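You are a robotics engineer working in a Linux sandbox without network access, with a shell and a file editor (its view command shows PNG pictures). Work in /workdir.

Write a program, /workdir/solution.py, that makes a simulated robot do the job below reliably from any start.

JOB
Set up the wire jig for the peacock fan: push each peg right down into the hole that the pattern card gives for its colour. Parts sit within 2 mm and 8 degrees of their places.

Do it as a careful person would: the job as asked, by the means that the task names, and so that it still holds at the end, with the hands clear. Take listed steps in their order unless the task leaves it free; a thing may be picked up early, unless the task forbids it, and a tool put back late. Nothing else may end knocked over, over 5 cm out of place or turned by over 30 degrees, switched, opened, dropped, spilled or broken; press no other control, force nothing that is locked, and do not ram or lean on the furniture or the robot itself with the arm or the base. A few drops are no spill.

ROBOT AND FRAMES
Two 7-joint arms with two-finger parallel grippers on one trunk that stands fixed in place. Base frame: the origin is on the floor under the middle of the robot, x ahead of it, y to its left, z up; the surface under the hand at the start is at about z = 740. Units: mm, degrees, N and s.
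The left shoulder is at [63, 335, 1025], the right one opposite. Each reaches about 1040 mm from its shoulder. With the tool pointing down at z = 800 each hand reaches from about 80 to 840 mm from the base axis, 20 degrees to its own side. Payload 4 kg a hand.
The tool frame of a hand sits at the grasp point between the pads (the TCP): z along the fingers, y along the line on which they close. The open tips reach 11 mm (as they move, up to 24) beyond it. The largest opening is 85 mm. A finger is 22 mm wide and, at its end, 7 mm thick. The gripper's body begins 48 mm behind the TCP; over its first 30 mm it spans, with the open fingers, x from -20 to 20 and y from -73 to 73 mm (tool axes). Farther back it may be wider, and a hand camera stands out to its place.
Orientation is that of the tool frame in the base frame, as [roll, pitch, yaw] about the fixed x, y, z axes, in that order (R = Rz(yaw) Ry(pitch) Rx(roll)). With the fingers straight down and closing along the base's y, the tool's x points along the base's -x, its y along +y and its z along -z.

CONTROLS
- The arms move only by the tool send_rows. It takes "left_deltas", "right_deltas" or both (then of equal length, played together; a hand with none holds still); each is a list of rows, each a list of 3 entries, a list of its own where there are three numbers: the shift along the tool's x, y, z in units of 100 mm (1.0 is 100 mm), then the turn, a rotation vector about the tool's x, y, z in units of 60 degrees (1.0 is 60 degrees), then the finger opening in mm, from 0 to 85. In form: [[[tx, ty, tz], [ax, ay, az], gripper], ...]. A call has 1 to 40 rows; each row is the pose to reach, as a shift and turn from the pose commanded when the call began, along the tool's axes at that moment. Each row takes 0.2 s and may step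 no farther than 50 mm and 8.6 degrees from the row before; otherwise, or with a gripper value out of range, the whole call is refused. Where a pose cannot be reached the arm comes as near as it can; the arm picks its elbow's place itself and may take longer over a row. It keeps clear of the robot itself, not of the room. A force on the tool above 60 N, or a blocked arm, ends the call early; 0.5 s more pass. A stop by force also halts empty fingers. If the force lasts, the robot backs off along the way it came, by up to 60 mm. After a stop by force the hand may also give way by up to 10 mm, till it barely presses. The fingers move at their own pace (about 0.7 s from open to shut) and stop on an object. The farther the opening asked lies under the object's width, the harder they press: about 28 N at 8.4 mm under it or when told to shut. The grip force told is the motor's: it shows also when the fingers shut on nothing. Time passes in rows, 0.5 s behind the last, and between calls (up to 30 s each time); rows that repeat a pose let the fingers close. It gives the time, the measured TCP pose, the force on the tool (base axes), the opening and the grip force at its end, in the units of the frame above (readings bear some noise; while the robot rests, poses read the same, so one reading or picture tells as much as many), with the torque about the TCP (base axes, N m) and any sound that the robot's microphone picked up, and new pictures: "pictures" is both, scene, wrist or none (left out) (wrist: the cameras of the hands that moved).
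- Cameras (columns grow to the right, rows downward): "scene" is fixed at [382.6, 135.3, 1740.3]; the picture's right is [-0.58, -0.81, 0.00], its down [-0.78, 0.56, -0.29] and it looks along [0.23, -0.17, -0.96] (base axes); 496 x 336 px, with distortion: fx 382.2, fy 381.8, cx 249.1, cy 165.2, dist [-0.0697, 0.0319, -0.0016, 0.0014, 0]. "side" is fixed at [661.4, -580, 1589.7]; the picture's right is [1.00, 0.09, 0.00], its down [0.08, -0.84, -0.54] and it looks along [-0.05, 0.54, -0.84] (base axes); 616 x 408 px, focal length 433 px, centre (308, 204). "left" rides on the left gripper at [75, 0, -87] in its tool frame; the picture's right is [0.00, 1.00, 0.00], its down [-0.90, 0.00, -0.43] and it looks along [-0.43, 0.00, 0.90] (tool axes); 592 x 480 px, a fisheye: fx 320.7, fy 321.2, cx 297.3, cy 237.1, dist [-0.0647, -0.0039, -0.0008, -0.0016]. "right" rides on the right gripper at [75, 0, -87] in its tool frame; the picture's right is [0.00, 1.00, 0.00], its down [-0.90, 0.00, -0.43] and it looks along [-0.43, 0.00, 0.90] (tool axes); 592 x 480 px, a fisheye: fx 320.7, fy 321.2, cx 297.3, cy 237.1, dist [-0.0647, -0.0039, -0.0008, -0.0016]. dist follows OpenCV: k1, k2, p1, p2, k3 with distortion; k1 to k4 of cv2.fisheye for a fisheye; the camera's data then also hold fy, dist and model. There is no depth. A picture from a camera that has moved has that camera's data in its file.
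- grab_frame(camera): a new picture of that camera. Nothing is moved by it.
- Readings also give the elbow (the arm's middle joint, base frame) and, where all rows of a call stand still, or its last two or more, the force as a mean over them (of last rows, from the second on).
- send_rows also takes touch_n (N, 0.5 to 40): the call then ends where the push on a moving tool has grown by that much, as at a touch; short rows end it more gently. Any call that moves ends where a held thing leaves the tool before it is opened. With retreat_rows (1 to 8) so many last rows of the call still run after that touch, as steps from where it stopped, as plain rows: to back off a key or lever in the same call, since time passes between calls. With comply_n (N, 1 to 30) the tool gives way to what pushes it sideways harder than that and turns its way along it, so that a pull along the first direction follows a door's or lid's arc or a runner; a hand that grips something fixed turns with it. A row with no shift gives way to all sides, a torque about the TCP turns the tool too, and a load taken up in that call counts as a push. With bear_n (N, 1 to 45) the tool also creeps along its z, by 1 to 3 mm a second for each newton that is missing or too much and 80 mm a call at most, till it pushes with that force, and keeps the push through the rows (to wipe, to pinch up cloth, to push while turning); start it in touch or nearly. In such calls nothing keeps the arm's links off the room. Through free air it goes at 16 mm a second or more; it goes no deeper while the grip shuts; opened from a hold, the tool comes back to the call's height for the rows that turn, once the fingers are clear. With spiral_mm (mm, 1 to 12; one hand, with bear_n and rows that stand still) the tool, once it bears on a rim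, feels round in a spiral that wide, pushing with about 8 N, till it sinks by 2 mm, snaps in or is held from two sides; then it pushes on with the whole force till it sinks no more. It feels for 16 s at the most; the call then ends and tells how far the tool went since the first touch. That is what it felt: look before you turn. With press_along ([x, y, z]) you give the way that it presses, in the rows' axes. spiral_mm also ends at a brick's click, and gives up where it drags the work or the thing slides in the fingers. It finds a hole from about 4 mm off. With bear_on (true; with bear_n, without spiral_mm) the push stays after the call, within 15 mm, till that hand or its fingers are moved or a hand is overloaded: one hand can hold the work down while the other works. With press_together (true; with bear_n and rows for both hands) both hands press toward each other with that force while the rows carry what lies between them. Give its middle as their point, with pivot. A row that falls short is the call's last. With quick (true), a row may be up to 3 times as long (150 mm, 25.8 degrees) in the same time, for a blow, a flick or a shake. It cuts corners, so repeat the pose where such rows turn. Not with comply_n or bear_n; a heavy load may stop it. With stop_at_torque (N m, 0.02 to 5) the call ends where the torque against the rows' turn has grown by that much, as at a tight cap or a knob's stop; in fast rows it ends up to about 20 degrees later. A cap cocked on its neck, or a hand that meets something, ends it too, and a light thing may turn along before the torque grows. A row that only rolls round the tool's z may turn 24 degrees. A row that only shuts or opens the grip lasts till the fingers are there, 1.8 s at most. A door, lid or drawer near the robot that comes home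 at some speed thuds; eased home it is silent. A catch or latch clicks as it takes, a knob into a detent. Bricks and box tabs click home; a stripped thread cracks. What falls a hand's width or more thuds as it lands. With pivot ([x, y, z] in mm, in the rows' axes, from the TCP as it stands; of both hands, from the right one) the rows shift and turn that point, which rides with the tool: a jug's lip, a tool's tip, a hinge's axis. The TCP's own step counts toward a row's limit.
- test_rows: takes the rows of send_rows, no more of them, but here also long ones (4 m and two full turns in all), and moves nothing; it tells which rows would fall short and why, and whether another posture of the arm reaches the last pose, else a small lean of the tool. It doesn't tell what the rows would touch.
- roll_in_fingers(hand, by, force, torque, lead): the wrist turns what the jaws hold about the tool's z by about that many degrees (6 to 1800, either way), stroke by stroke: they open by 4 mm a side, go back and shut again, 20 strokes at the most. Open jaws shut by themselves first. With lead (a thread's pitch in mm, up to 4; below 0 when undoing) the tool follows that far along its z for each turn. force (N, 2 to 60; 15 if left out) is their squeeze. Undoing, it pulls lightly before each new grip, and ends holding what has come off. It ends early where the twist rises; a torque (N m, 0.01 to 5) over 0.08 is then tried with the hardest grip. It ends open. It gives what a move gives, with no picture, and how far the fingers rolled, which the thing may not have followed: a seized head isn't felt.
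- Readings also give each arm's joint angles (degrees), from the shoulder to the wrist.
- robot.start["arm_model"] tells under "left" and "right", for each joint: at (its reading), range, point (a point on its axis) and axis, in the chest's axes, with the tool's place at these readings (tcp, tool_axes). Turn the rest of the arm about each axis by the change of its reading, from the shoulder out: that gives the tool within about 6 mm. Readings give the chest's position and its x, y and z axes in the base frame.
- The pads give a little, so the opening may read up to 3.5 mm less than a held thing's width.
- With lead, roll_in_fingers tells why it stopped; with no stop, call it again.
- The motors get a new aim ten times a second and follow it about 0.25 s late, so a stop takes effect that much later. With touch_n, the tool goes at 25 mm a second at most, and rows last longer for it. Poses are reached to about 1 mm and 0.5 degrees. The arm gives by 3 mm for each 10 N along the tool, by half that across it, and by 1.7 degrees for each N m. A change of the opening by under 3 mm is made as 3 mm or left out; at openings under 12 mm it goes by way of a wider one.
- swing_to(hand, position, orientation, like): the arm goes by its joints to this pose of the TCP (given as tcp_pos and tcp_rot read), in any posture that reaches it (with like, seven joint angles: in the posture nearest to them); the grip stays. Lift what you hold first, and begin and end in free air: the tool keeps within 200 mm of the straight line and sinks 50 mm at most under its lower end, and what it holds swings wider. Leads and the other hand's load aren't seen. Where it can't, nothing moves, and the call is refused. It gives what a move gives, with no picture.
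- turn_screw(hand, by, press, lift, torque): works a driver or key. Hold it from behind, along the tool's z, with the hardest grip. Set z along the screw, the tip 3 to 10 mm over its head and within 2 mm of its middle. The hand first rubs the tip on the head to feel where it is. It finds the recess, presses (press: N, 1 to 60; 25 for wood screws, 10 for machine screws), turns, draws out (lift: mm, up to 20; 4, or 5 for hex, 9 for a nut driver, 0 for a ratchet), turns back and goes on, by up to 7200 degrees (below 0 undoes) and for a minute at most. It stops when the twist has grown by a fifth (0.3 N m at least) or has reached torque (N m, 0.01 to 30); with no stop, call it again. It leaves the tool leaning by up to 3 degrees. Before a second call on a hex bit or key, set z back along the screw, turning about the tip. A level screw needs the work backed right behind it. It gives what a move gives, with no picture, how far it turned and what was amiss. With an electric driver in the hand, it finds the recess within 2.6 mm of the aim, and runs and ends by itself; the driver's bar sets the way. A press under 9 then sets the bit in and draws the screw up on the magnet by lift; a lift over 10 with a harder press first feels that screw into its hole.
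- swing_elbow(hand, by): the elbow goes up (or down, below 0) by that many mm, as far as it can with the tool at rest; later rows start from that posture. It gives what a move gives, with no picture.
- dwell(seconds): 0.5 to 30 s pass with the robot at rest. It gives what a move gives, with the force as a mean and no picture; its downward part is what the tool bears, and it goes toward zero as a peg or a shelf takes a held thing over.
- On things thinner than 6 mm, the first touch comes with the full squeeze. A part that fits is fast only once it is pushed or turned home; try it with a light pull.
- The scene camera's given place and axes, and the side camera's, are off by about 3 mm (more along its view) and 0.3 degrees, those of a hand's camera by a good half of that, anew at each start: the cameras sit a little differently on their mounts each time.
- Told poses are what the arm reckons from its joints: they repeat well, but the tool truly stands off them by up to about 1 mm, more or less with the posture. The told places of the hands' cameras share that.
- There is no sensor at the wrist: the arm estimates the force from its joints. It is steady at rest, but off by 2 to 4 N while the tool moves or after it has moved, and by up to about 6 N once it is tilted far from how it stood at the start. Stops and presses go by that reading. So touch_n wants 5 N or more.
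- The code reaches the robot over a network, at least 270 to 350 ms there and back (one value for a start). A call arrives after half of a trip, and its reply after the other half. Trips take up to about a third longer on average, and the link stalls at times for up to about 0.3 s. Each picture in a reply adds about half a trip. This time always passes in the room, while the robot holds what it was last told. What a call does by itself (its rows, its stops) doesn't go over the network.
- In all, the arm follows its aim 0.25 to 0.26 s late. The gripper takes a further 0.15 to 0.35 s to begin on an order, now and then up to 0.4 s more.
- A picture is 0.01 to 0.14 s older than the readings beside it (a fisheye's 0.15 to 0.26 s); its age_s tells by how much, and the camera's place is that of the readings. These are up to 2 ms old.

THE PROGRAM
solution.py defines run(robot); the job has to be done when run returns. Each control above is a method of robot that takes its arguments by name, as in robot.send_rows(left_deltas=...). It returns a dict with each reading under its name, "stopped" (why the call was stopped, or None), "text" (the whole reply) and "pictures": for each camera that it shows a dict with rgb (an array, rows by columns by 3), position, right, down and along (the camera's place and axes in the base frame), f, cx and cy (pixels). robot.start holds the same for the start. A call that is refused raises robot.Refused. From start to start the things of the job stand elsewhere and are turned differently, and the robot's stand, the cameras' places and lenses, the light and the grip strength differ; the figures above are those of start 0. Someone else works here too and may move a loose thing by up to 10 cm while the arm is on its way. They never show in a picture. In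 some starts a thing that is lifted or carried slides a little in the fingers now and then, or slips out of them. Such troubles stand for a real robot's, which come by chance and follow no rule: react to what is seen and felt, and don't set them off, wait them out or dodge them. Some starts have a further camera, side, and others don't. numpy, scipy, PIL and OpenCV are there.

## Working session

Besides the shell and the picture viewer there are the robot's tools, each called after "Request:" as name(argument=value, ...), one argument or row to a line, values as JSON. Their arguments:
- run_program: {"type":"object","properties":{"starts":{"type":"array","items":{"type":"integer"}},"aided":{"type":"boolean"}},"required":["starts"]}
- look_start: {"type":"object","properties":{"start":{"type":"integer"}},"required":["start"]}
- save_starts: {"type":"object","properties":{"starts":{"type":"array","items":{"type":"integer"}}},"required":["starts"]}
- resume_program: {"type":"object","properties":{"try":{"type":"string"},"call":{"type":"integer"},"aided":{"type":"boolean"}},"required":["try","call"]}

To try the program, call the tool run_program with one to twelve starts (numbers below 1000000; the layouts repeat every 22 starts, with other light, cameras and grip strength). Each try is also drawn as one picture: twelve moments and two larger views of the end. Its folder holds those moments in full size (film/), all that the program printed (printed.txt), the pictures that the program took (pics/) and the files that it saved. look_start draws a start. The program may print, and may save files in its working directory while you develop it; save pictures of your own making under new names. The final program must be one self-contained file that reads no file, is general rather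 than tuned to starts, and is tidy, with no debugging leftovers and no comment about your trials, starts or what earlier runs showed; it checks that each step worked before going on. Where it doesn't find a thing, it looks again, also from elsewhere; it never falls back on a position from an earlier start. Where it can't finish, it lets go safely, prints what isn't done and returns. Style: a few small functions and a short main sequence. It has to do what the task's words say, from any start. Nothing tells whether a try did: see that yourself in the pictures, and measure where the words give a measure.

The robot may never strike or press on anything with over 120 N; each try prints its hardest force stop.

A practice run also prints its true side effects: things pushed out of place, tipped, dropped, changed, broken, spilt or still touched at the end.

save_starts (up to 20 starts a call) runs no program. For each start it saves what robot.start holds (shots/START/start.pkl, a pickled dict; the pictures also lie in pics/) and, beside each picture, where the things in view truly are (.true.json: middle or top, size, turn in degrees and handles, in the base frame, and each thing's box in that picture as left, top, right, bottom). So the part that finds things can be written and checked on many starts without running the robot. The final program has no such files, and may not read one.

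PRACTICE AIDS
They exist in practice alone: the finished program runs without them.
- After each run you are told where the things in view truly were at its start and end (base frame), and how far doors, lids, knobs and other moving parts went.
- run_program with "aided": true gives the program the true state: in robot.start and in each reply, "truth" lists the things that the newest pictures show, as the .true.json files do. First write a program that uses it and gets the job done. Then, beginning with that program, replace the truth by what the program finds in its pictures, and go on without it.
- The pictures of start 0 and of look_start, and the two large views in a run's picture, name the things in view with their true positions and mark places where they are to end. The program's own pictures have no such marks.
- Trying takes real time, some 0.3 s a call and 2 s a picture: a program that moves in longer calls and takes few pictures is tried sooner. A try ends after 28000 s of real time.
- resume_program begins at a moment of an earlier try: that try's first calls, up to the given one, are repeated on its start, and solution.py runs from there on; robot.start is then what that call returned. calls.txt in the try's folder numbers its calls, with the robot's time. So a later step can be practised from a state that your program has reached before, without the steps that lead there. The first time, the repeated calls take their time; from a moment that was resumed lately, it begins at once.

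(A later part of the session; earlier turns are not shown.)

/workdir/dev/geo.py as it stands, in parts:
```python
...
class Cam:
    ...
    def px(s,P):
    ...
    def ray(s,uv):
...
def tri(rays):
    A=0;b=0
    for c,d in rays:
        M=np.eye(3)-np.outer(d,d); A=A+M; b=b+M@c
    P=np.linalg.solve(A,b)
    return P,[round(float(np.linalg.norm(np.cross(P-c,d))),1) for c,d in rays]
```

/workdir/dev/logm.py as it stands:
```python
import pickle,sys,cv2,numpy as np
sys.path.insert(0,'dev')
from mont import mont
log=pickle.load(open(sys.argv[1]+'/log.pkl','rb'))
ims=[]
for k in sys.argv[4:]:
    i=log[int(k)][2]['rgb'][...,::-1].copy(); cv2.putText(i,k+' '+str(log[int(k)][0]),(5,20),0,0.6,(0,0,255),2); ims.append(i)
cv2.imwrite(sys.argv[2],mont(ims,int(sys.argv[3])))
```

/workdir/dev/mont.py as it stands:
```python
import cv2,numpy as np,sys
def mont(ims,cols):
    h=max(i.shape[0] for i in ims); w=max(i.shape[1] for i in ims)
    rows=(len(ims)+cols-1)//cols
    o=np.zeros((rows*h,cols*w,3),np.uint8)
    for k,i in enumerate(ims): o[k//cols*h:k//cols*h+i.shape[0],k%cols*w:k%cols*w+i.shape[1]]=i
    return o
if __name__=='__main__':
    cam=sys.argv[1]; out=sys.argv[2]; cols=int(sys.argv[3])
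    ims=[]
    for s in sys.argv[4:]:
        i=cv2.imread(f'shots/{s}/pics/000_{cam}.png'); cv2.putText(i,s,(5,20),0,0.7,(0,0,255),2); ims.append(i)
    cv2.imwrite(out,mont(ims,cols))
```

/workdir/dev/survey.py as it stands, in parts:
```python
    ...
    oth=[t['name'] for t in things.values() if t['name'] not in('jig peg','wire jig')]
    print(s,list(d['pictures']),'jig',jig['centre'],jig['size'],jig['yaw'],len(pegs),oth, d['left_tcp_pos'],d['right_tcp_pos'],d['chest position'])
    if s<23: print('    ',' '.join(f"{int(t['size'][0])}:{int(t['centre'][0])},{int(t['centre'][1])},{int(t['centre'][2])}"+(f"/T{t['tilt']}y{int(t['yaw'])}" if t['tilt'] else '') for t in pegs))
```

```bash
cd /workdir; grep -v '^shot' runs/006_start0/printed.txt | cut -c1-330 | sed 's/the commanded pose.*//' | head -60; python3 dev/logm.py runs/006_start0 tmp/a.png 3 0 1 2 3 4 5 6 7 8
```

```text
swing right t=7.4 real=5.1 at=[ 449.9 -399.5  949.8]  F=[-0.4, -0.9, 1.2] mF=None w=85.0 gf=0.1 j=[-9, 18, 1, 104, 0, 58, 11] stop=None []
swing left t=16.9 real=6.5 at=[450.  400.2 949.7]  F=[-1.3, -0.8, 0.1] mF=None w=85.0 gf=0.0 j=[-8, 18, 4, 104, -1, 58, 12] stop=None []
 left t=20.1 real=2.3 at=[479.9 120.1 800.9] err=[-0.1  0.1  0.9] [-0.2 -0.2 -0.1] F=[-1.7, -0.9, 0.5] mF=None w=25.0 gf=0.1 j=[27, 39, 1, 100, -1, 40, -25] stop=None []
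settle left t=21.9 real=1.2 at=[479.9 120.  800.9]  F=[-1.7, -1.0, 0.5] mF=[-1.68, -0.96, 0.49] w=25.0 gf=0.1 j=[27, 39, 1, 100, -1, 40, -25] stop=None []
settle left t=22.9 real=0.8 at=[479.9 120.  800.9]  F=[-1.7, -0.9, 0.4] mF=[-1.67, -0.94, 0.48] w=25.0 gf=0.0 j=[27, 39, 1, 100, -1, 40, -25] stop=None []
settle left t=23.9 real=0.7 at=[479.9 120.  800.9]  F=[-1.7, -1.0, 0.5] mF=[-1.7, -0.92, 0.48] w=25.0 gf=0.0 j=[27, 39, 1, 100, -1, 40, -25] stop=None []
 right t=28.5 real=3.2 at=[ 501.4 -215.   885. ] err=[-18.6 -85.   35. ] [-26.3 -28.7  -3.3] F=[-0.5, -2.5, 0.2] mF=None w=85.0 gf=0.0 j=[-64, 67, -68, 128, -12, 2, 98] stop=stopped in row 13 (right hand): the arm was blocked; 
 right t=31.2 real=1.7 at=[ 507.9 -204.3  884.1] err=[-112.1 -104.3   34.1] [-43.5 -28.1  -4.3] F=[1.0, -4.3, -1.5] mF=None w=85.0 gf=0.0 j=[-62, 68, -68, 126, -11, 3, 98] stop=stopped in row 2 (right hand): the arm was blocked (upper arm on something outside); 
 right t=33.9 real=1.6 at=[ 510.9 -197.6  882.8] err=[ -9.1 -67.6  32.8] [-20.4 -26.7  -5.6] F=[1.0, -6.6, -0.7] mF=None w=85.0 gf=0.1 j=[-61, 70, -68, 124, -10, 4, 100] stop=stopped in row 2 (right hand): the arm was blocked (upper arm on something outside); 
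 left t=38.4 real=3.2 at=[480.2 119.3 799.7] err=[ 0.2 -0.7 -0.3] [-0.2 -0.1  0.1] F=[-0.9, -1.5, 0.7] mF=[-1.04, -1.41, 0.72] w=25.0 gf=0.1 j=[43, 41, 25, 101, -24, 43, -95] stop=None ['the right upper arm leant on something, up to 29 N', 'hardest press of base, trunk or arm so far: 118 N', 'stops so far: 3']
 right t=41.3 real=1.7 at=[480.4 -20.3 829.9] err=[ 0.4 -0.3 -0.1] [-1.1 -0.2  0.9] F=[0.2, -5.1, 0.3] mF=[0.42, -4.68, -0.25] w=85.0 gf=0.0 j=[-39, 93, -69, 108, 0, 18, 106] stop=None ['the right upper arm leant on something, up to 16 N', 'hardest press of base, trunk or arm so far: 118 N', 'stops so far: 3']
 right t=43.8 real=1.5 at=[ 520.3 -129.8  850. ] err=[0.3 0.2 0. ] [ 8.3  0.1 -8.5] F=[-0.4, -2.3, -1.3] mF=[-0.22, -3.09, -1.3] w=85.0 gf=0.0 j=[-51, 102, -72, 94, -2, 45, 113] stop=None ['hardest press of base, trunk or arm so far: 118 N', 'stops so far: 3']
 left t=50.0 real=4.2 at=[480.1 119.8 799.8] err=[ 0.1 -0.2 -0.2] [ 0.  -0.1  0.2] F=[-0.3, -0.5, 0.1] mF=[-0.23, -0.24, 0.1] w=25.0 gf=0.0 j=[12, 42, -23, 100, 23, 43, 43] stop=None ['hardest press of base, trunk or arm so far: 118 N', 'stops so far: 3']
 right t=51.9 real=1.1 at=[ 514.  -144.6  857.9] err=[ 64.  255.4 -92.1] [89.7 82.2 -6.1] F=[1.5, -3.1, -2.0] mF=None w=85.0 gf=0.1 j=[-56, 96, -70, 104, -2, 34, 111] stop=stopped in row 3 (right hand): the arm was blocked (upper arm on something outside); 
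 left t=55.3 real=2.7 at=[480.8 200.  880.3] err=[0.8 0.  0.3] [ 0.4 -0.1 -0.4] F=[1.8, -2.1, -0.5] mF=None w=25.0 gf=0.1 j=[52, 21, 33, 132, -3, 2, -20] stop=None ['the right upper arm leant on something, up to 14 N', 'hardest press of base, trunk or arm so far: 118 N', 'stops so far: 4']
 left t=57.6 real=1.8 at=[586.1 252.6 841.7] err=[-0.5  0.1 -0. ] [-0.2 -0.2  0.3] F=[-0.4, -0.9, -0.3] mF=[-0.06, -1.16, -0.24] w=28.1 gf=0.1 j=[6, 32, -2, 118, 9, 0, -6] stop=None ['the right upper arm leant on something, up to 22 N', 'hardest press of base, trunk or arm so far: 118 N', 'stops so far: 4']
 left t=60.1 real=1.6 at=[586.4 252.4 781.5] err=[-0.2 -0.1 -0.2] [-0.1  0.2  0. ] F=[-0.5, -2.1, 0.9] mF=[-0.42, -1.99, 0.72] w=28.1 gf=0.1 j=[9, 40, 2, 120, 14, -11, -12] stop=None ['the right upper arm leant on something, up to 12 N', 'hardest press of base, trunk or arm so far: 118 N', 'stops so far: 4']
settle left t=61.1 real=0.7 at=[586.5 252.4 781.8]  F=[-0.5, -2.1, 0.8] mF=[-0.5, -2.07, 0.84] w=28.1 gf=0.1 j=[9, 40, 2, 120, 14, -11, -12] stop=None ['the right upper arm leant on something, up to 12 N', 'hardest press of base, trunk or arm so far: 118 N', 'stops so far: 4']
 left t=63.1 real=1.5 at=[586.3 252.8 781.6] err=[-0.2  0.4 -0.2] [ 0.   0.  -0.1] F=[-0.3, -2.0, 0.9] mF=[-0.32, -2.02, 0.99] w=13.7 gf=28.3 j=[9, 40, 2, 120, 14, -11, -12] stop=None ['the right upper arm leant on something, up to 12 N', 'hardest press of base, trunk or arm so far: 118 N', 'stops so far: 4']
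 left t=65.8 real=2.5 at=[587.5 251.8 842.1] err=[ 0.9 -0.7  0.4] [-0.2 -0.2  0.2] F=[-0.1, -1.2, -0.1] mF=[-0.29, -1.35, -0.07] w=13.7 gf=28.2 j=[6, 32, -2, 118, 15, 0, -13] stop=None ['the right upper arm leant on something, up to 13 N', 'hardest press of base, trunk or arm so far: 118 N', 'stops so far: 4']
 left t=68.9 real=3.0 at=[677.6  33.4 846.3] err=[-0.   0.1  0.6] [-0.1  0.1  0.3] F=[-0.2, -1.8, 0.8] mF=[-0.29, -1.52, 0.69] w=13.7 gf=27.7 j=[18, 46, -11, 87, 16, 19, -7] stop=None ['the right upper arm leant on something, up to 14 N', 'hardest press of base, trunk or arm so far: 118 N', 'stops so far: 4']
[0, 0] left t=70.9 real=2.1 at=[677.9  32.9 799.4] err=[ 0.3 -0.4 -0.3] [ 0.2  0.  -0.4] F=[-0.3, -0.4, 0.8] mF=[0.04, -0.37, 0.73] w=13.7 gf=27.5 j=[18, 50, -10, 88, 16, 13, -8] stop=None ['the right upper arm leant on something, up to 14 N', 'hardest press of base, trunk or arm so far: 118 N', 'stops so far: 4']
 left t=73.4 real=2.6 at=[677.9  33.5 794.5]  F=[-0.5, -1.0, 2.2] mF=None w=13.7 gf=27.8 j=[18, 50, -10, 88, 16, 13, -8] stop=stopped in row 6 (left hand): the force on the tool changed by as much as was asked; 
 left t=75.0 real=2.0 at=[677.5  33.2 806.8]  F=[-0.6, -2.4, -0.6] mF=[-0.65, -2.32, -0.44] w=13.7 gf=27.6 j=[18, 49, -10, 88, 16, 14, -8] stop=None ['the right upper arm leant on something, up to 15 N', 'hardest press of base, trunk or arm so far: 118 N', 'stops so far: 4']
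[1, 0] left t=76.6 real=1.8 at=[679.3  33.3 800.1] err=[0.7 0.  0.4] [-0.1  0.1  0.2] F=[-1.1, -0.4, 1.1] mF=[-0.96, -0.45, 1.0] w=13.7 gf=27.3 j=[19, 50, -9, 88, 16, 13, -8] stop=None ['the right upper arm leant on something, up to 15 N', 'hardest press of base, trunk or arm so far: 118 N', 'stops so far: 4']
 left t=79.0 real=2.4 at=[679.2  33.3 795.9]  F=[-0.5, -1.9, 2.3] mF=None w=13.7 gf=27.9 j=[19, 50, -9, 88, 16, 13, -8] stop=stopped in row 6 (left hand): the force on the tool changed by as much as was asked; 
 left t=80.7 real=1.8 at=[678.7  33.5 807.2]  F=[-0.7, 0.6, -0.2] mF=[-0.55, 0.32, -0.11] w=13.7 gf=28.0 j=[19, 49, -10, 88, 16, 14, -8] stop=None ['the right upper arm leant on something, up to 15 N', 'hardest press of base, trunk or arm so far: 118 N', 'stops so far: 4']
[2, 0] left t=82.3 real=1.5 at=[680.   32.7 800.6] err=[ 0.4 -0.5  0.9] [-0.1  0.1  0.2] F=[-1.3, -0.5, 2.7] mF=[-1.27, -0.54, 2.34] w=13.7 gf=27.9 j=[19, 50, -9, 88, 16, 13, -8] stop=None ['the right upper arm leant on something, up to 14 N', 'hardest press of base, trunk or arm so far: 118 N', 'stops so far: 4']
 left t=85.0 real=2.7 at=[680.6  32.5 795.7]  F=[-1.0, -0.7, 2.1] mF=None w=13.7 gf=27.9 j=[19, 50, -9, 87, 16, 13, -8] stop=stopped in row 7 (left hand): the force on the tool changed by as much as was asked; 
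 left t=86.6 real=1.8 at=[679.9  32.9 807.7]  F=[-0.1, -1.2, 0.8] mF=[-0.23, -1.03, 0.78] w=13.7 gf=27.6 j=[19, 49, -10, 87, 16, 14, -8] stop=None ['the right upper arm leant on something, up to 15 N', 'hardest press of base, trunk or arm so far: 118 N', 'stops so far: 4']
[-1, 0] left t=88.2 real=1.7 at=[676.3  33.2 799.6] err=[-0.3 -0.  -0.1] [ 0.2  0.  -0.4] F=[0.5, -1.5, 0.5] mF=[0.62, -1.97, 1.28] w=13.7 gf=26.8 j=[18, 50, -10, 88, 16, 13, -8] stop=None ['the right upper arm leant on something, up to 15 N', 'hardest press of base, trunk or arm so far: 118 N', 'stops so far: 4']
 left t=90.5 real=2.2 at=[677.5  33.6 794.2]  F=[2.3, -1.9, 0.3] mF=None w=13.7 gf=28.3 j=[19, 50, -9, 88, 16, 12, -8] stop=stopped in row 5 (left hand): the force on the tool changed by as much as was asked; 
 left t=92.0 real=1.9 at=[676.5  33.2 806.7]  F=[0.3, -2.4, 0.3] mF=[0.31, -2.47, 0.29] w=13.7 gf=27.4 j=[18, 49, -10, 88, 16, 14, -7] stop=None ['the right upper arm leant on something, up to 15 N', 'hardest press of base, trunk or arm so far: 118 N', 'stops so far: 4']
[-2, 0] left t=93.7 real=1.8 at=[675.1  33.2 800.3] err=[-0.5 -0.   0.6] [0.  0.1 0.1] F=[1.0, -0.8, 0.9] mF=[0.91, -0.73, 0.86] w=13.7 gf=28.0 j=[19, 50, -9, 89, 16, 13, -8] stop=None ['the right upper arm leant on something, up to 13 N', 'hardest press of base, trunk or arm so far: 118 N', 'stops so far: 4']
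 left t=96.1 real=2.4 at=[675.6  33.5 795.7]  F=[-0.4, -0.7, 0.8] mF=None w=13.7 gf=27.3 j=[19, 50, -9, 89, 16, 12, -8] stop=stopped in row 5 (left hand): the force on the tool changed by as much as was asked; 
 left t=97.8 real=1.9 at=[675.7  33.6 807.1]  F=[-1.2, -1.6, 0.2] mF=[-1.19, -1.6, 0.26] w=13.7 gf=27.5 j=[19, 49, -9, 88, 16, 14, -8] stop=None ['the right upper arm leant on something, up to 14 N', 'hardest press of base, trunk or arm so far: 118 N', 'stops so far: 4']
[0, 1] left t=99.4 real=1.7 at=[677.4  34.  800.3] err=[-0.2 -0.2  0.6] [0.  0.2 0.1] F=[-1.0, -1.2, 1.2] mF=[-0.76, -1.31, 1.19] w=13.7 gf=27.9 j=[19, 50, -9, 88, 16, 13, -8] stop=None ['the right upper arm leant on something, up to 13 N', 'hardest press of base, trunk or arm so far: 118 N', 'stops so far: 4']
 left t=103.1 real=3.9 at=[677.3  33.8 785.6]  F=[0.2, -2.1, 1.4] mF=None w=13.7 gf=28.2 j=[19, 51, -8, 88, 16, 11, -8] stop=stopped in row 9 (left hand): the force on the tool changed by as much as was asked; 
 left t=104.7 real=1.9 at=[677.6  33.6 797.1]  F=[-0.6, -1.7, -0.5] mF=[-0.59, -1.75, -0.31] w=13.7 gf=28.0 j=[19, 50, -9, 88, 16, 12, -8] stop=None ['the right upper arm leant on something, up to 14 N', 'hardest press of base, trunk or arm so far: 118 N', 'stops so far: 4']
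[0, 2] left t=106.2 real=1.7 at=[677.6  35.8 799.9] err=[-0.   0.5  0.2] [-0.1  0.2  0.1] F=[-0.2, -1.8, -0.2] mF=[-0.26, -1.86, -0.22] w=13.7 gf=27.9 j=[19, 50, -9, 88, 16, 13, -7] stop=None ['the right upper arm leant on something, up to 13 N', 'hardest press of base, trunk or arm so far: 118 N', 'stops so far: 4']
 left t=108.7 real=2.2 at=[677.5  35.8 795.5]  F=[0.2, -1.1, 1.4] mF=None w=13.7 gf=27.6 j=[19, 50, -9, 88, 16, 12, -7] stop=stopped in row 6 (left hand): the force on the tool changed by as much as was asked; 
 left t=110.3 real=1.7 at=[677.3  35.9 807.2]  F=[0.1, -2.6, 0.4] mF=[-0.12, -2.47, 0.56] w=13.7 gf=28.0 j=[18, 49, -10, 88, 16, 14, -7] stop=None ['the right upper arm leant on something, up to 13 N', 'hardest press of base, trunk or arm so far: 118 N', 'stops so far: 4']
[0, -1] left t=111.9 real=1.7 at=[677.5  31.9 799.8] err=[-0.1 -0.4  0.1] [ 0.2 -0.4 -0.4] F=[0.0, -1.4, 1.2] mF=[-0.03, -1.65, 1.0] w=13.7 gf=27.8 j=[18, 50, -10, 87, 16, 14, -7] stop=None ['the right upper arm leant on something, up to 13 N', 'hardest press of base, trunk or arm so far: 118 N', 'stops so far: 4']
 left t=114.5 real=2.4 at=[678.   32.4 795.8]  F=[0.5, -1.4, 2.5] mF=None w=13.7 gf=27.8 j=[18, 50, -10, 87, 16, 14, -7] stop=stopped in row 6 (left hand): the force on the tool changed by as much as was asked; 
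 left t=116.1 real=1.9 at=[678.1  32.  807.9]  F=[0.6, -1.8, -0.3] mF=[0.55, -1.62, -0.12] w=13.7 gf=27.9 j=[18, 49, -10, 87, 15, 15, -7] stop=None ['the right upper arm leant on something, up to 13 N', 'hardest press of base, trunk or arm so far: 118 N', 'stops so far: 4']
[0, -2] left t=117.7 real=1.8 at=[677.7  31.1 799.6] err=[ 0.1 -0.1 -0.1] [-0.1 -0.3  0.1] F=[-0.2, -1.6, 1.6] mF=[-0.07, -1.69, 1.42] w=13.7 gf=27.5 j=[19, 50, -9, 88, 16, 14, -7] stop=None ['the right upper arm leant on something, up to 13 N', 'hardest press of base, trunk or arm so far: 118 N', 'stops so far: 4']
 left t=120.0 real=2.2 at=[677.5  30.8 795.4]  F=[0.1, -0.5, 3.0] mF=None w=13.7 gf=27.5 j=[20, 50, -9, 88, 16, 13, -8] stop=stopped in row 5 (left hand): the force on the tool changed by as much as was asked; 
 left t=121.6 real=1.8 at=[677.3  31.2 807.4]  F=[0.1, -1.5, 0.0] mF=[0.15, -1.42, -0.17] w=13.7 gf=27.4 j=[19, 49, -9, 88, 15, 14, -7] stop=None ['the right upper arm leant on something, up to 13 N', 'hardest press of base, trunk or arm so far: 118 N', 'stops so far: 4']
 left t=123.3 real=1.8 at=[679.5  34.2 799.6] err=[-0.1 -0.  -0.1] [-0.1  0.   0.2] F=[-1.1, -1.8, 2.0] mF=[-1.03, -1.77, 1.87] w=13.7 gf=28.1 j=[19, 50, -9, 88, 16, 13, -7] stop=None ['the right upper arm leant on something, up to 13 N', 'hardest press of base, trunk or arm so far: 118 N', 'stops so far: 4']
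 left t=131.3 real=11.8 at=[676.5  34.6 785.3]  F=[0.3, -0.9, 2.4] mF=[-0.74, -1.48, 8.24] w=13.7 gf=27.5 j=[19, 51, -8, 90, 16, 8, -7] stop=stopped in row 4 (left hand): it sank and bears again, or is held from two sides; 
 left t=133.6 real=1.9 at=[676.4  34.8 785.5] err=[-0.1  0.2  0.2] [ 0.   0.  -0.1] F=[-0.6, -1.0, 2.3] mF=[-0.36, -1.04, 2.36] w=27.7 gf=0.0 j=[19, 51, -8, 90, 16, 8, -7] stop=None ['the right upper arm leant on something, up to 12 N', 'hardest press of base, trunk or arm so far: 118 N', 'stops so far: 4']
 left t=134.8 real=0.9 at=[677.5  33.2 845.5] err=[-0.1 -0.  -0.2] [-0.1 -0.3  0.2] F=[-0.5, -1.1, 0.3] mF=None w=27.7 gf=0.0 j=[18, 46, -11, 86, 15, 19, -6] stop=None ['the right upper arm leant on something, up to 13 N', 'hardest press of base, trunk or arm so far: 118 N', 'stops so far: 4']
```

View /workdir/tmp/a.png

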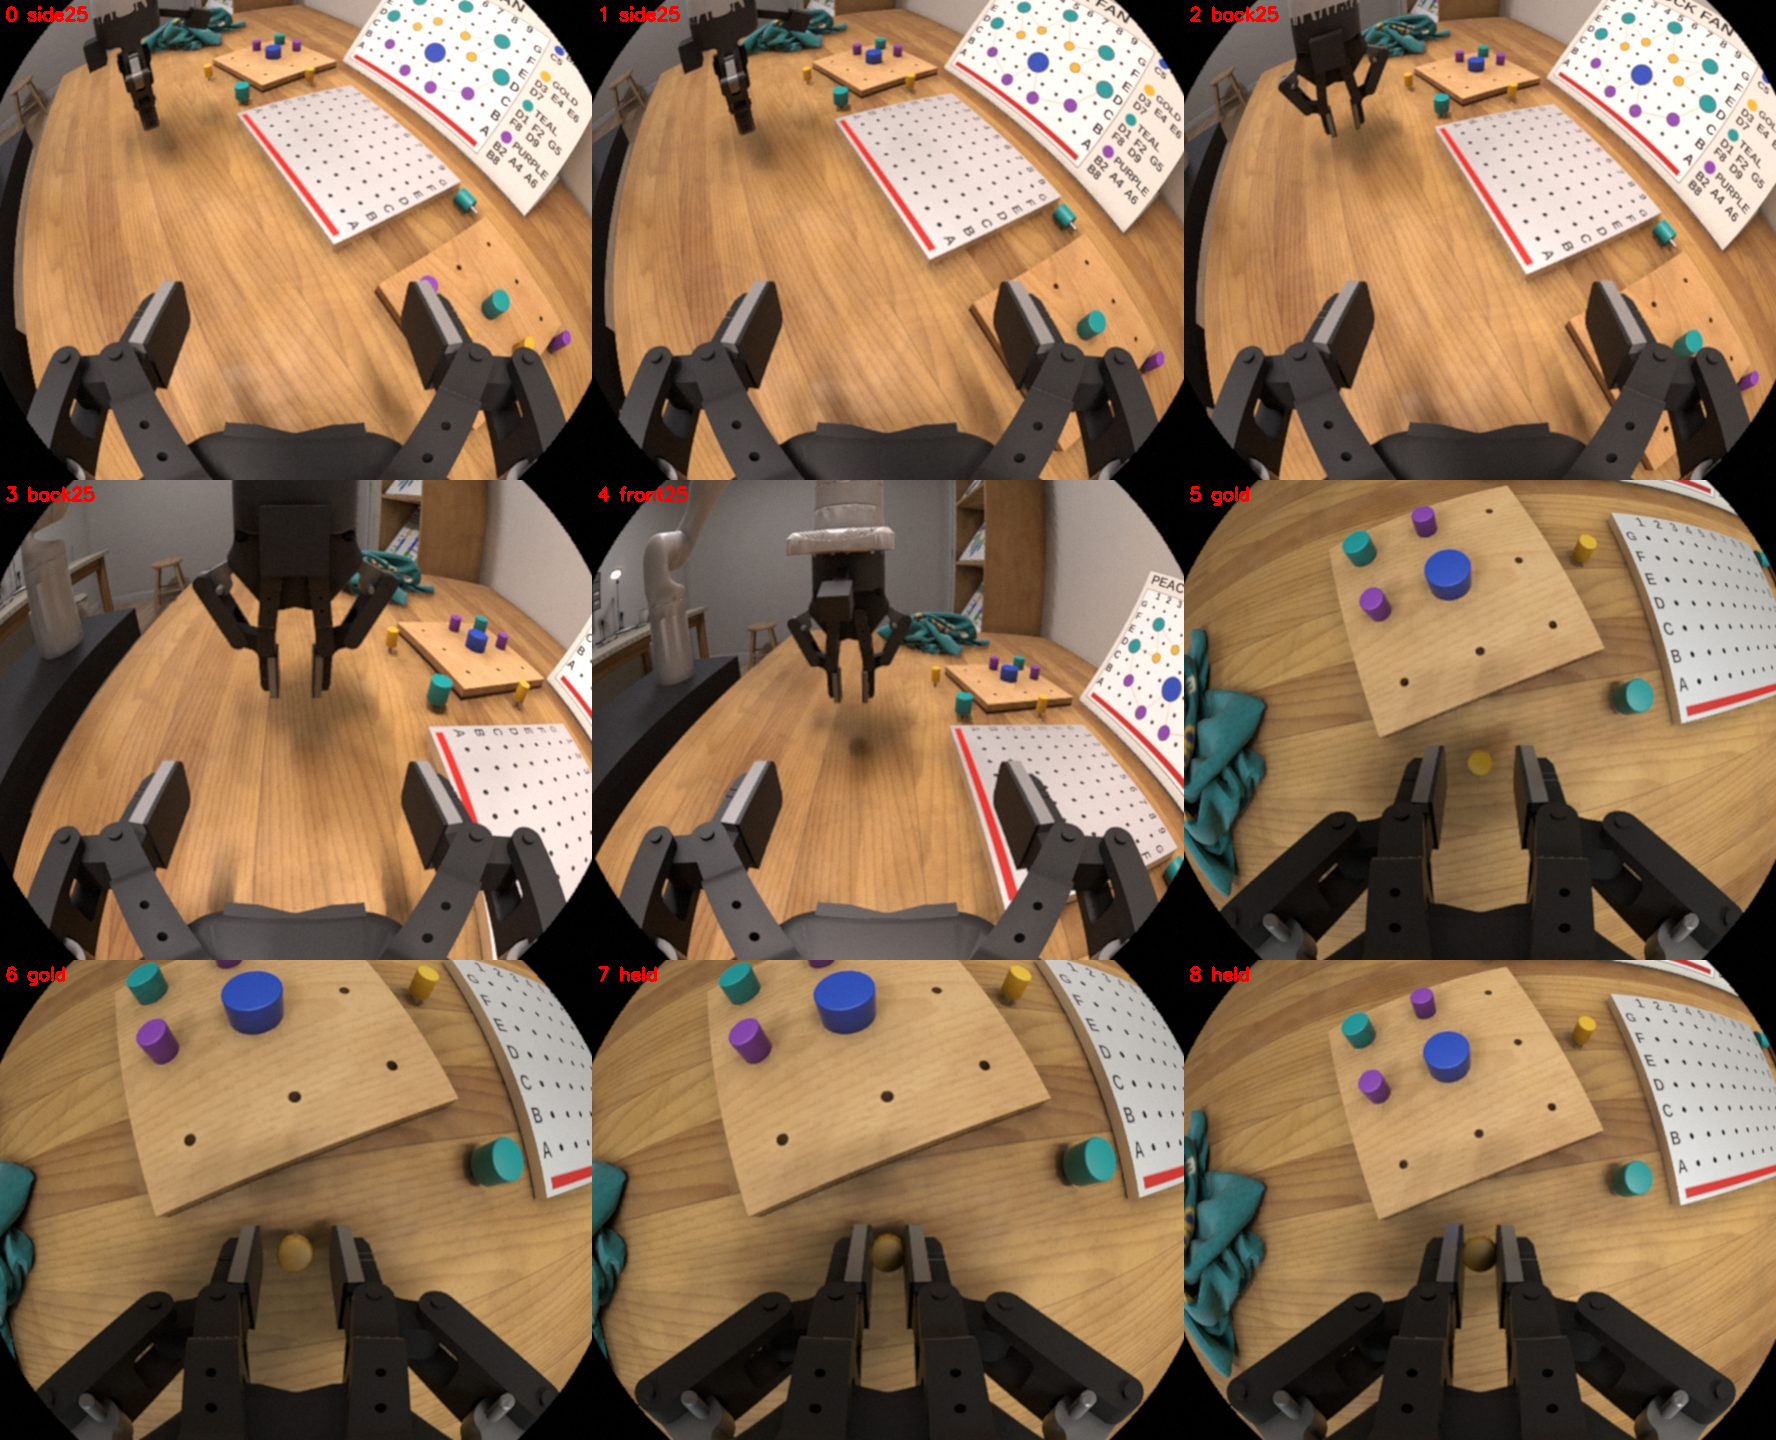

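View /workdir/runs/006_start0/film.png

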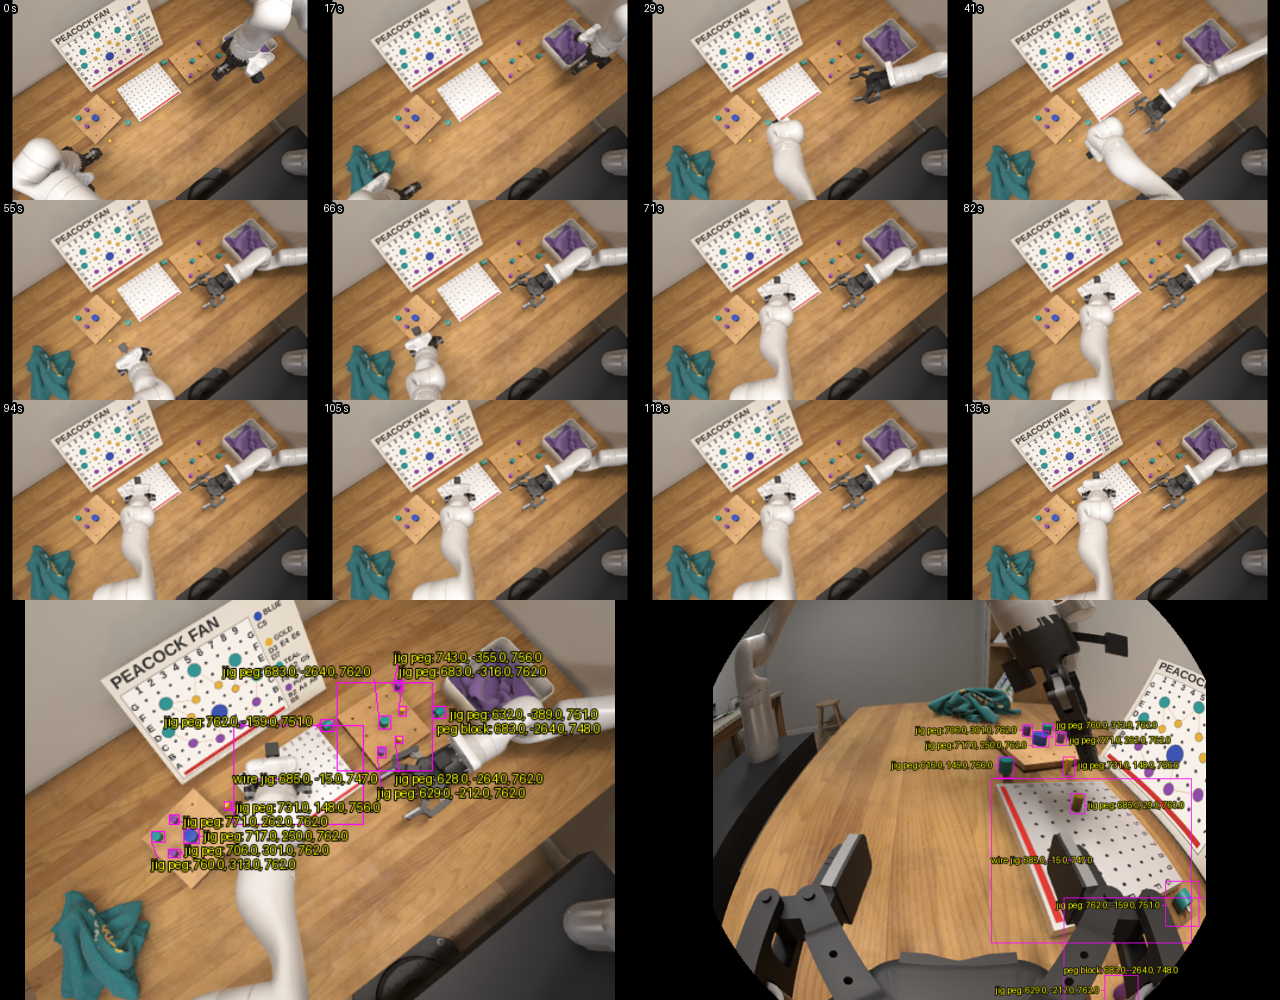

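```bash
cd /workdir; cat > dev/handgeo.py <<'E'
import sys; sys.path.insert(0,'dev')
from geo import *
log=pickle.load(open('runs/006_start0/log.pkl','rb'))
def view(k,ax,off,res=0.3,rng=(-110,130,-260,40)):
    c=Cam(log[k][2]); L=log[k][3]
    R=Rot.from_euler('xyz',L['left_tcp_rot'],degrees=True).as_matrix(); p=np.array(L['left_tcp_pos'])
    Z,U=np.meshgrid(np.arange(rng[2],rng[3],res),np.arange(rng[0],rng[1],res),indexing='ij')
    Q=np.stack([U,U*0+off,Z] if ax=='x' else [U*0+off,U,Z],-1)
    uv=c.px(Q@R.T+p).astype(np.float32)
    im=cv2.remap(c.rgb,uv[...,0],uv[...,1],cv2.INTER_CUBIC)[...,::-1]
    im=(255*(im/255.)**0.5).astype(np.uint8).copy()
    for u in range(-100,rng[1],20):
        x=int((u-rng[0])/res); cv2.line(im,(x,0),(x,im.shape[0]),(0,255,0) if u==0 else (255,128,0),1); cv2.putText(im,str(u),(x+2,12),0,0.45,(0,0,255),1)
    for z in range(rng[2],rng[3],20):
        y=int((z-rng[2])/res); cv2.line(im,(0,y),(im.shape[1],y),(0,255,0) if z==0 else (255,128,0),1); cv2.putText(im,str(z),(2,y-2),0,0.45,(0,0,255),1)
    print(k,'camera in tool frame',R.T@(c.c-p))
    return im
for k in range(5,20): 
    L=log[k][3]; print(k,log[k][1])
cv2.imwrite('tmp/a.png',np.hstack([view(0,'x',0,0.4),view(3,'y',0,0.4),view(4,'y',0,0.4)]))
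E
python3 dev/handgeo.py; ls runs/006_start0/film runs/006_start0/pics | tail -30
```

```text
5 left
6 left
7 left
8 left
9 left
10 left
11 left
12 left
13 left
14 left
15 left
16 left
17 left
18 left
19 left
0 camera in tool frame [   3.73355095  364.42483728 -192.67106314]
3 camera in tool frame [-203.11452649    1.48930056 -125.44847991]
4 camera in tool frame [ 332.8759161   -40.54893682 -128.54041468]
030_left.json
030_left.png
034_left.json
034_left.png
036_left.json
036_left.png
038_left.json
038_left.png
042_left.json
042_left.png
048_left.json
048_left.png
053_left.json
053_left.png
058_left.json
058_left.png
063_left.json
063_left.png
068_left.json
068_left.png
073_left.json
073_left.png
078_left.json
078_left.png
083_left.json
083_left.png
089_left.json
089_left.png
092_left.json
092_left.png
```

View /workdir/tmp/a.png

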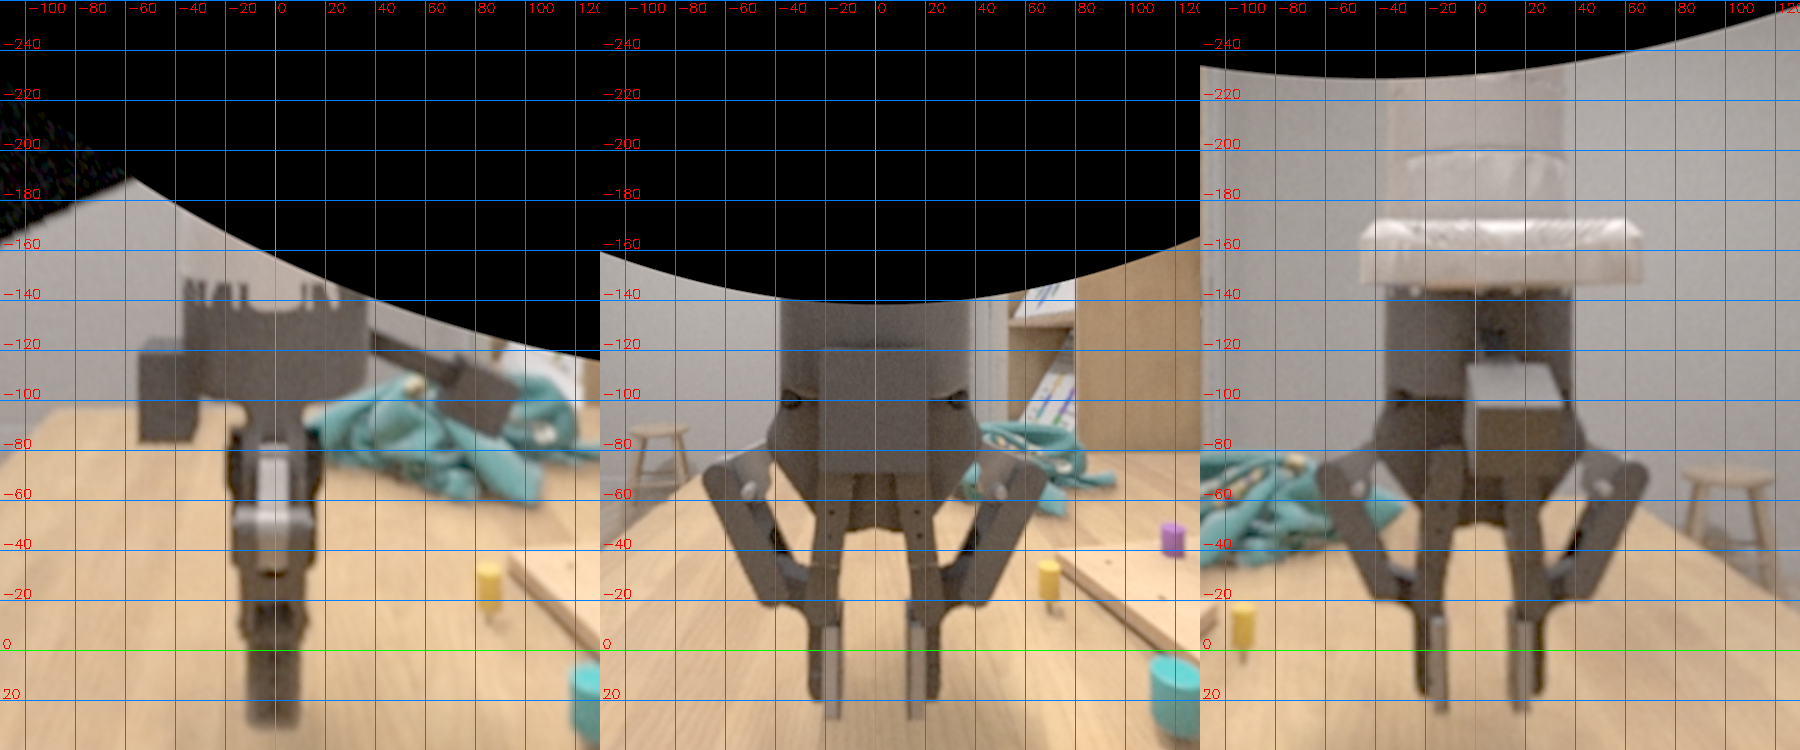

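```bash
cd /workdir; cat > dev/card.py <<'E'
import sys; sys.path.insert(0,'dev')
from geo import *
log=pickle.load(open('runs/005_start0/log.pkl','rb'))
C={k:Cam(log[k][2]) for k in range(len(log))}
pts={'blue':{15:(184,193),12:(96,113),14:(119,63),0:(566,187)},
 'A4':{15:(176,251),12:(93,189),14:(123,116),0:(548,224)},
 'A6':{15:(226,235),12:(149,156),14:(166,86),0:(578,247)},
 'B2':{15:(119,243),12:(33,194),14:(72,130),0:(528,157)},
 'E4':{15:(141,148),12:(50,75),14:(73,44)},
 'D9':{15:(287,134),12:(211,28)},
 'BL':{15:(96,317),12:(26,294),14:(70,205),0:(480,155)},
 'BR':{15:(411,216),12:(376,115),14:(349,37)},
 'redL':{15:(100,300),12:(26,270),14:(71,187)},'redR':{15:(329,228),12:(277,131),14:(265,56)}}
P={}
for n,d in pts.items():
    P[n],e=tri([(C[k].c,C[k].ray(uv)) for k,uv in d.items()]); print(n,P[n].round(1),e)
u=P['A6']-P['A4']; print(np.linalg.norm(u)/2); v=P['E4']-P['A4']; print(np.linalg.norm(v)/4, np.degrees(np.arctan2(v[2],v[0])))
u/=np.linalg.norm(u); v-=u*(u@v); v/=np.linalg.norm(v)
ims=[]
for c in (C[15],Cam(pickle.load(open('shots/0/start.pkl','rb'))['pictures']['side'])):
    V,U=np.meshgrid(np.arange(260,-130,-.5),np.arange(-200,300,.5),indexing='ij')
    uv=c.px(P['blue']+U[...,None]*u+V[...,None]*v).astype(np.float32)
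    im=cv2.remap(c.rgb,uv[...,0],uv[...,1],cv2.INTER_CUBIC)[...,::-1].copy()
    for a in range(-200,300,50): cv2.putText(im,'|'+str(a),((a+200)*2,12),0,.45,(0,0,255))
    for a in range(-100,260,50): cv2.putText(im,'_'+str(a),(0,(260-a)*2),0,.45,(0,0,255))
    ims.append(im)
cv2.imwrite('tmp/a.png',np.hstack(ims))
E
python3 dev/card.py
cat > dev/truth.py <<'E'
import json,glob,numpy as np,itertools
from scipy.optimize import least_squares
def things(s):
    th={}
    for f in glob.glob(f'/workdir/shots/{s}/pics/*.true.json'):
        for t in json.load(open(f))['things']: th[(t['name'],tuple(t['centre']))]=t
    return list(th.values())
def layout(s):
    th=things(s%22)
    pegs=[t for t in th if t['name']=='jig peg']; jig=[t for t in th if t['name']=='wire jig'][0]
    blocks=[]
    for side in (1,-1):
        P=[t for t in pegs if t['centre'][2]==762 and (t['centre'][1]-jig['centre'][1])*side>0]
        yaw=np.radians(P[0]['yaw']); R=np.array([[np.cos(yaw),-np.sin(yaw)],[np.sin(yaw),np.cos(yaw)]])
        mid=[t for t in P if t['size'][0]==30] if side>0 else None
        Q=np.array([t['centre'][:2] for t in P])
        if mid: c=np.array(mid[0]['centre'][:2])
        else:
            best=None
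            for t in P:
                if t['size'][0]!=22: continue
                L=(Q-t['centre'][:2])@R/[52,55]
                if np.abs(L).max()<1.2: 
                    d=np.linalg.norm(np.array(t['centre'][:2])-[670,-265])
                    if best is None or d<best[0]: best=(d,t)
            c=np.array(best[1]['centre'][:2])
        blocks.append((c,yaw))
    return jig,blocks,pegs
if __name__=='__main__':
  def sd(P,c,yaw,h):
    R=np.array([[np.cos(yaw),-np.sin(yaw)],[np.sin(yaw),np.cos(yaw)]]); q=np.abs((P-c)@R)-h
    return np.linalg.norm(np.maximum(q,0),axis=-1)+np.minimum(q.max(-1),0)
  for s in range(22):
    jig,blocks,pegs=layout(s)
    B=[(np.array(jig['centre'][:2]),np.radians(jig['yaw']),[116,94])]+[(c,y,[80,82]) for c,y in blocks]
    o=[]
    for t in pegs:
        c=np.array(t['centre'][:2]); r=t['size'][0]/2
        sh=np.hypot(c[0]-63,abs(c[1])-335)
        if t['tilt'] in(90,91):
            o.append(f"L{int(2*r)} y{t['yaw']:.0f} d{min(sd(c,*b) for b in B)-r:.0f} R{sh:.0f}")
        elif t['centre'][2]<760: o.append(f"{'I' if t['tilt'] else 'U'}{int(2*r)} d{min(sd(c,*b) for b in B)-r:.0f}")
    print(s,[(c.tolist(),round(np.degrees(y))) for c,y in blocks],' | '.join(o))
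E
python3 dev/truth.py
```

```text
blue [901.   47.8 835.8] [1.6, 1.1, 0.9, 0.8]
A4 [930.1  87.5 728.3] [14.3, 14.2, 12.1, 29.5]
A6 [901.5   9.3 769.1] [17.7, 12.1, 16.3, 44.8]
B2 [886.7 136.6 809.3] [1.0, 1.0, 1.0, 0.8]
E4 [924.6  76.8 889.1] [1.0, 0.2, 0.9]
D9 [911.8 -66.6 864.6] [0.1, 0.1]
BL [845.7 211.5 742. ] [2.0, 1.6, 0.7, 1.9]
BR [ 843.1 -206.3  754.7] [0.6, 0.3, 0.6]
redL [850.1 186.2 767.5] [2.1, 0.4, 1.8]
redR [851.6 -93.6 771.1] [1.0, 0.2, 1.0]
46.396613539337416
40.299873733648646 91.95728490404
0 [([717.0, 250.0], 102), ([683.0, -264.0], 90)] U14 d30 | U14 d16 | U22 d28 | L22 y-179 d14 R721 | L22 y-179 d34 R572 | U17 d2
1 [([633.0, 170.0], 85), ([635.0, -315.0], 90)] U14 d9 | L14 y87 d30 R720 | U14 d3 | L22 y175 d23 R651 | L22 y180 d10 R659 | L22 y-93 d17 R464 | U17 d19 | U17 d0
2 [([635.0, 185.0], 90), ([635.0, -315.0], 90)] U14 d4 | U14 d2 | U22 d0 | L22 y6 d19 R658 | I22 d57 | L17 y174 d40 R587 | L17 y-179 d21 R527 | U17 d4
3 [([635.0, 335.0], 90), ([643.0, -163.0], 85)] L14 y8 d13 R626 | U14 d9 | L17 y5 d8 R518 | L17 y-174 d8 R591 | L17 y-14 d29 R639
4 [([685.0, 235.0], 90), ([701.0, -262.0], 86)] U14 d3 | U14 d4 | U22 d0 | L22 y-179 d10 R690 | L22 y174 d17 R572 | L17 y91 d40 R758
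5 [([685.0, 235.0], 90), ([717.0, -299.0], 87)] U14 d3 | I22 d12 | L22 y-88 d47 R764 | U22 d32
6 [([632.0, 216.0], 95), ([635.0, -265.0], 90)] L22 y179 d8 R651 | L22 y-34 d33 R448 | L17 y6 d19 R587 | L17 y-152 d35 R678
7 [([690.0, 214.0], 96), ([685.0, -265.0], 90)] L14 y97 d10 R524 | L22 y-85 d20 R740 | L22 y-91 d13 R737 | U17 d19 | U17 d2 | L17 y1 d36 R724
8 [([695.0, 287.0], 86), ([685.0, -215.0], 90)] L14 y87 d19 R528 | U14 d3 | L22 y91 d21 R759 | L22 y-88 d38 R493 | L17 y3 d17 R643 | U17 d2 | L17 y-90 d16 R736
9 [([691.0, 220.0], 95), ([685.0, -265.0], 90)] U14 d23 | U14 d2 | L22 y84 d27 R752 | U22 d0 | L17 y-90 d16 R533 | L17 y97 d8 R720
10 [([621.0, 171.0], 90), ([635.0, -315.0], 90)] U14 d16 | L14 y-176 d12 R567 | U14 d5 | U22 d9 | U17 d12 | U17 d0 | U17 d2
11 [([648.0, 300.0], 94), ([635.0, -215.0], 90)] U14 d2 | L22 y145 d23 R698 | L22 y-180 d38 R511 | L17 y92 d8 R497 | L17 y172 d30 R629
12 [([675.0, 276.0], 93), ([685.0, -215.0], 90)] L14 y-174 d6 R698 | L22 y4 d21 R669 | U17 d13 | L17 y81 d8 R559 | U17 d2
13 [([631.0, 317.0], 88), ([629.0, -199.0], 96)] L14 y-93 d8 R669 | L17 y-87 d10 R669 | L17 y-129 d51 R703
14 [([682.0, 176.0], 90), ([689.0, -312.0], 88)] L14 y-89 d19 R530 | L22 y179 d29 R661 | U17 d1
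15 [([676.0, 253.0], 93), ([685.0, -265.0], 90)] U14 d26 | U14 d1 | U22 d14 | U22 d9 | L17 y-178 d14 R597
16 [([730.0, 211.0], 95), ([735.0, -315.0], 90)] U14 d25 | L17 y-86 d30 R793
17 [([676.0, 219.0], 86), ([685.0, -265.0], 90)] L14 y-94 d30 R501 | L22 y-5 d51 R648 | L22 y-180 d10 R691 | L22 y86 d38 R493 | U17 d10 | L17 y-178 d14 R583 | U17 d4
18 [([708.0, 239.0], 94), ([683.0, -280.0], 94)] L14 y-81 d17 R535 | L22 y6 d8 R629 | L22 y92 d24 R742 | L22 y-84 d27 R504 | L17 y-171 d26 R715
19 [([635.0, 135.0], 90), ([635.0, -365.0], 90)] U14 d5 | U14 d2 | U14 d1 | L22 y3 d14 R586 | L22 y82 d37 R722 | L22 y87 d29 R462 | L17 y-1 d16 R557 | L17 y89 d32 R697
20 [([685.0, 235.0], 90), ([689.0, -282.0], 107)] U14 d5 | U14 d5 | L22 y3 d5 R574 | L22 y-94 d34 R738 | L22 y-172 d15 R685 | L22 y107 d44 R505 | L17 y176 d36 R635 | L17 y-59 d19 R521 | L17 y-163 d19 R691
21 [([685.0, 285.0], 90), ([685.0, -215.0], 90)] U14 d2 | U14 d4 | L14 y-179 d23 R633 | L22 y-68 d59 R714 | U17 d2
```

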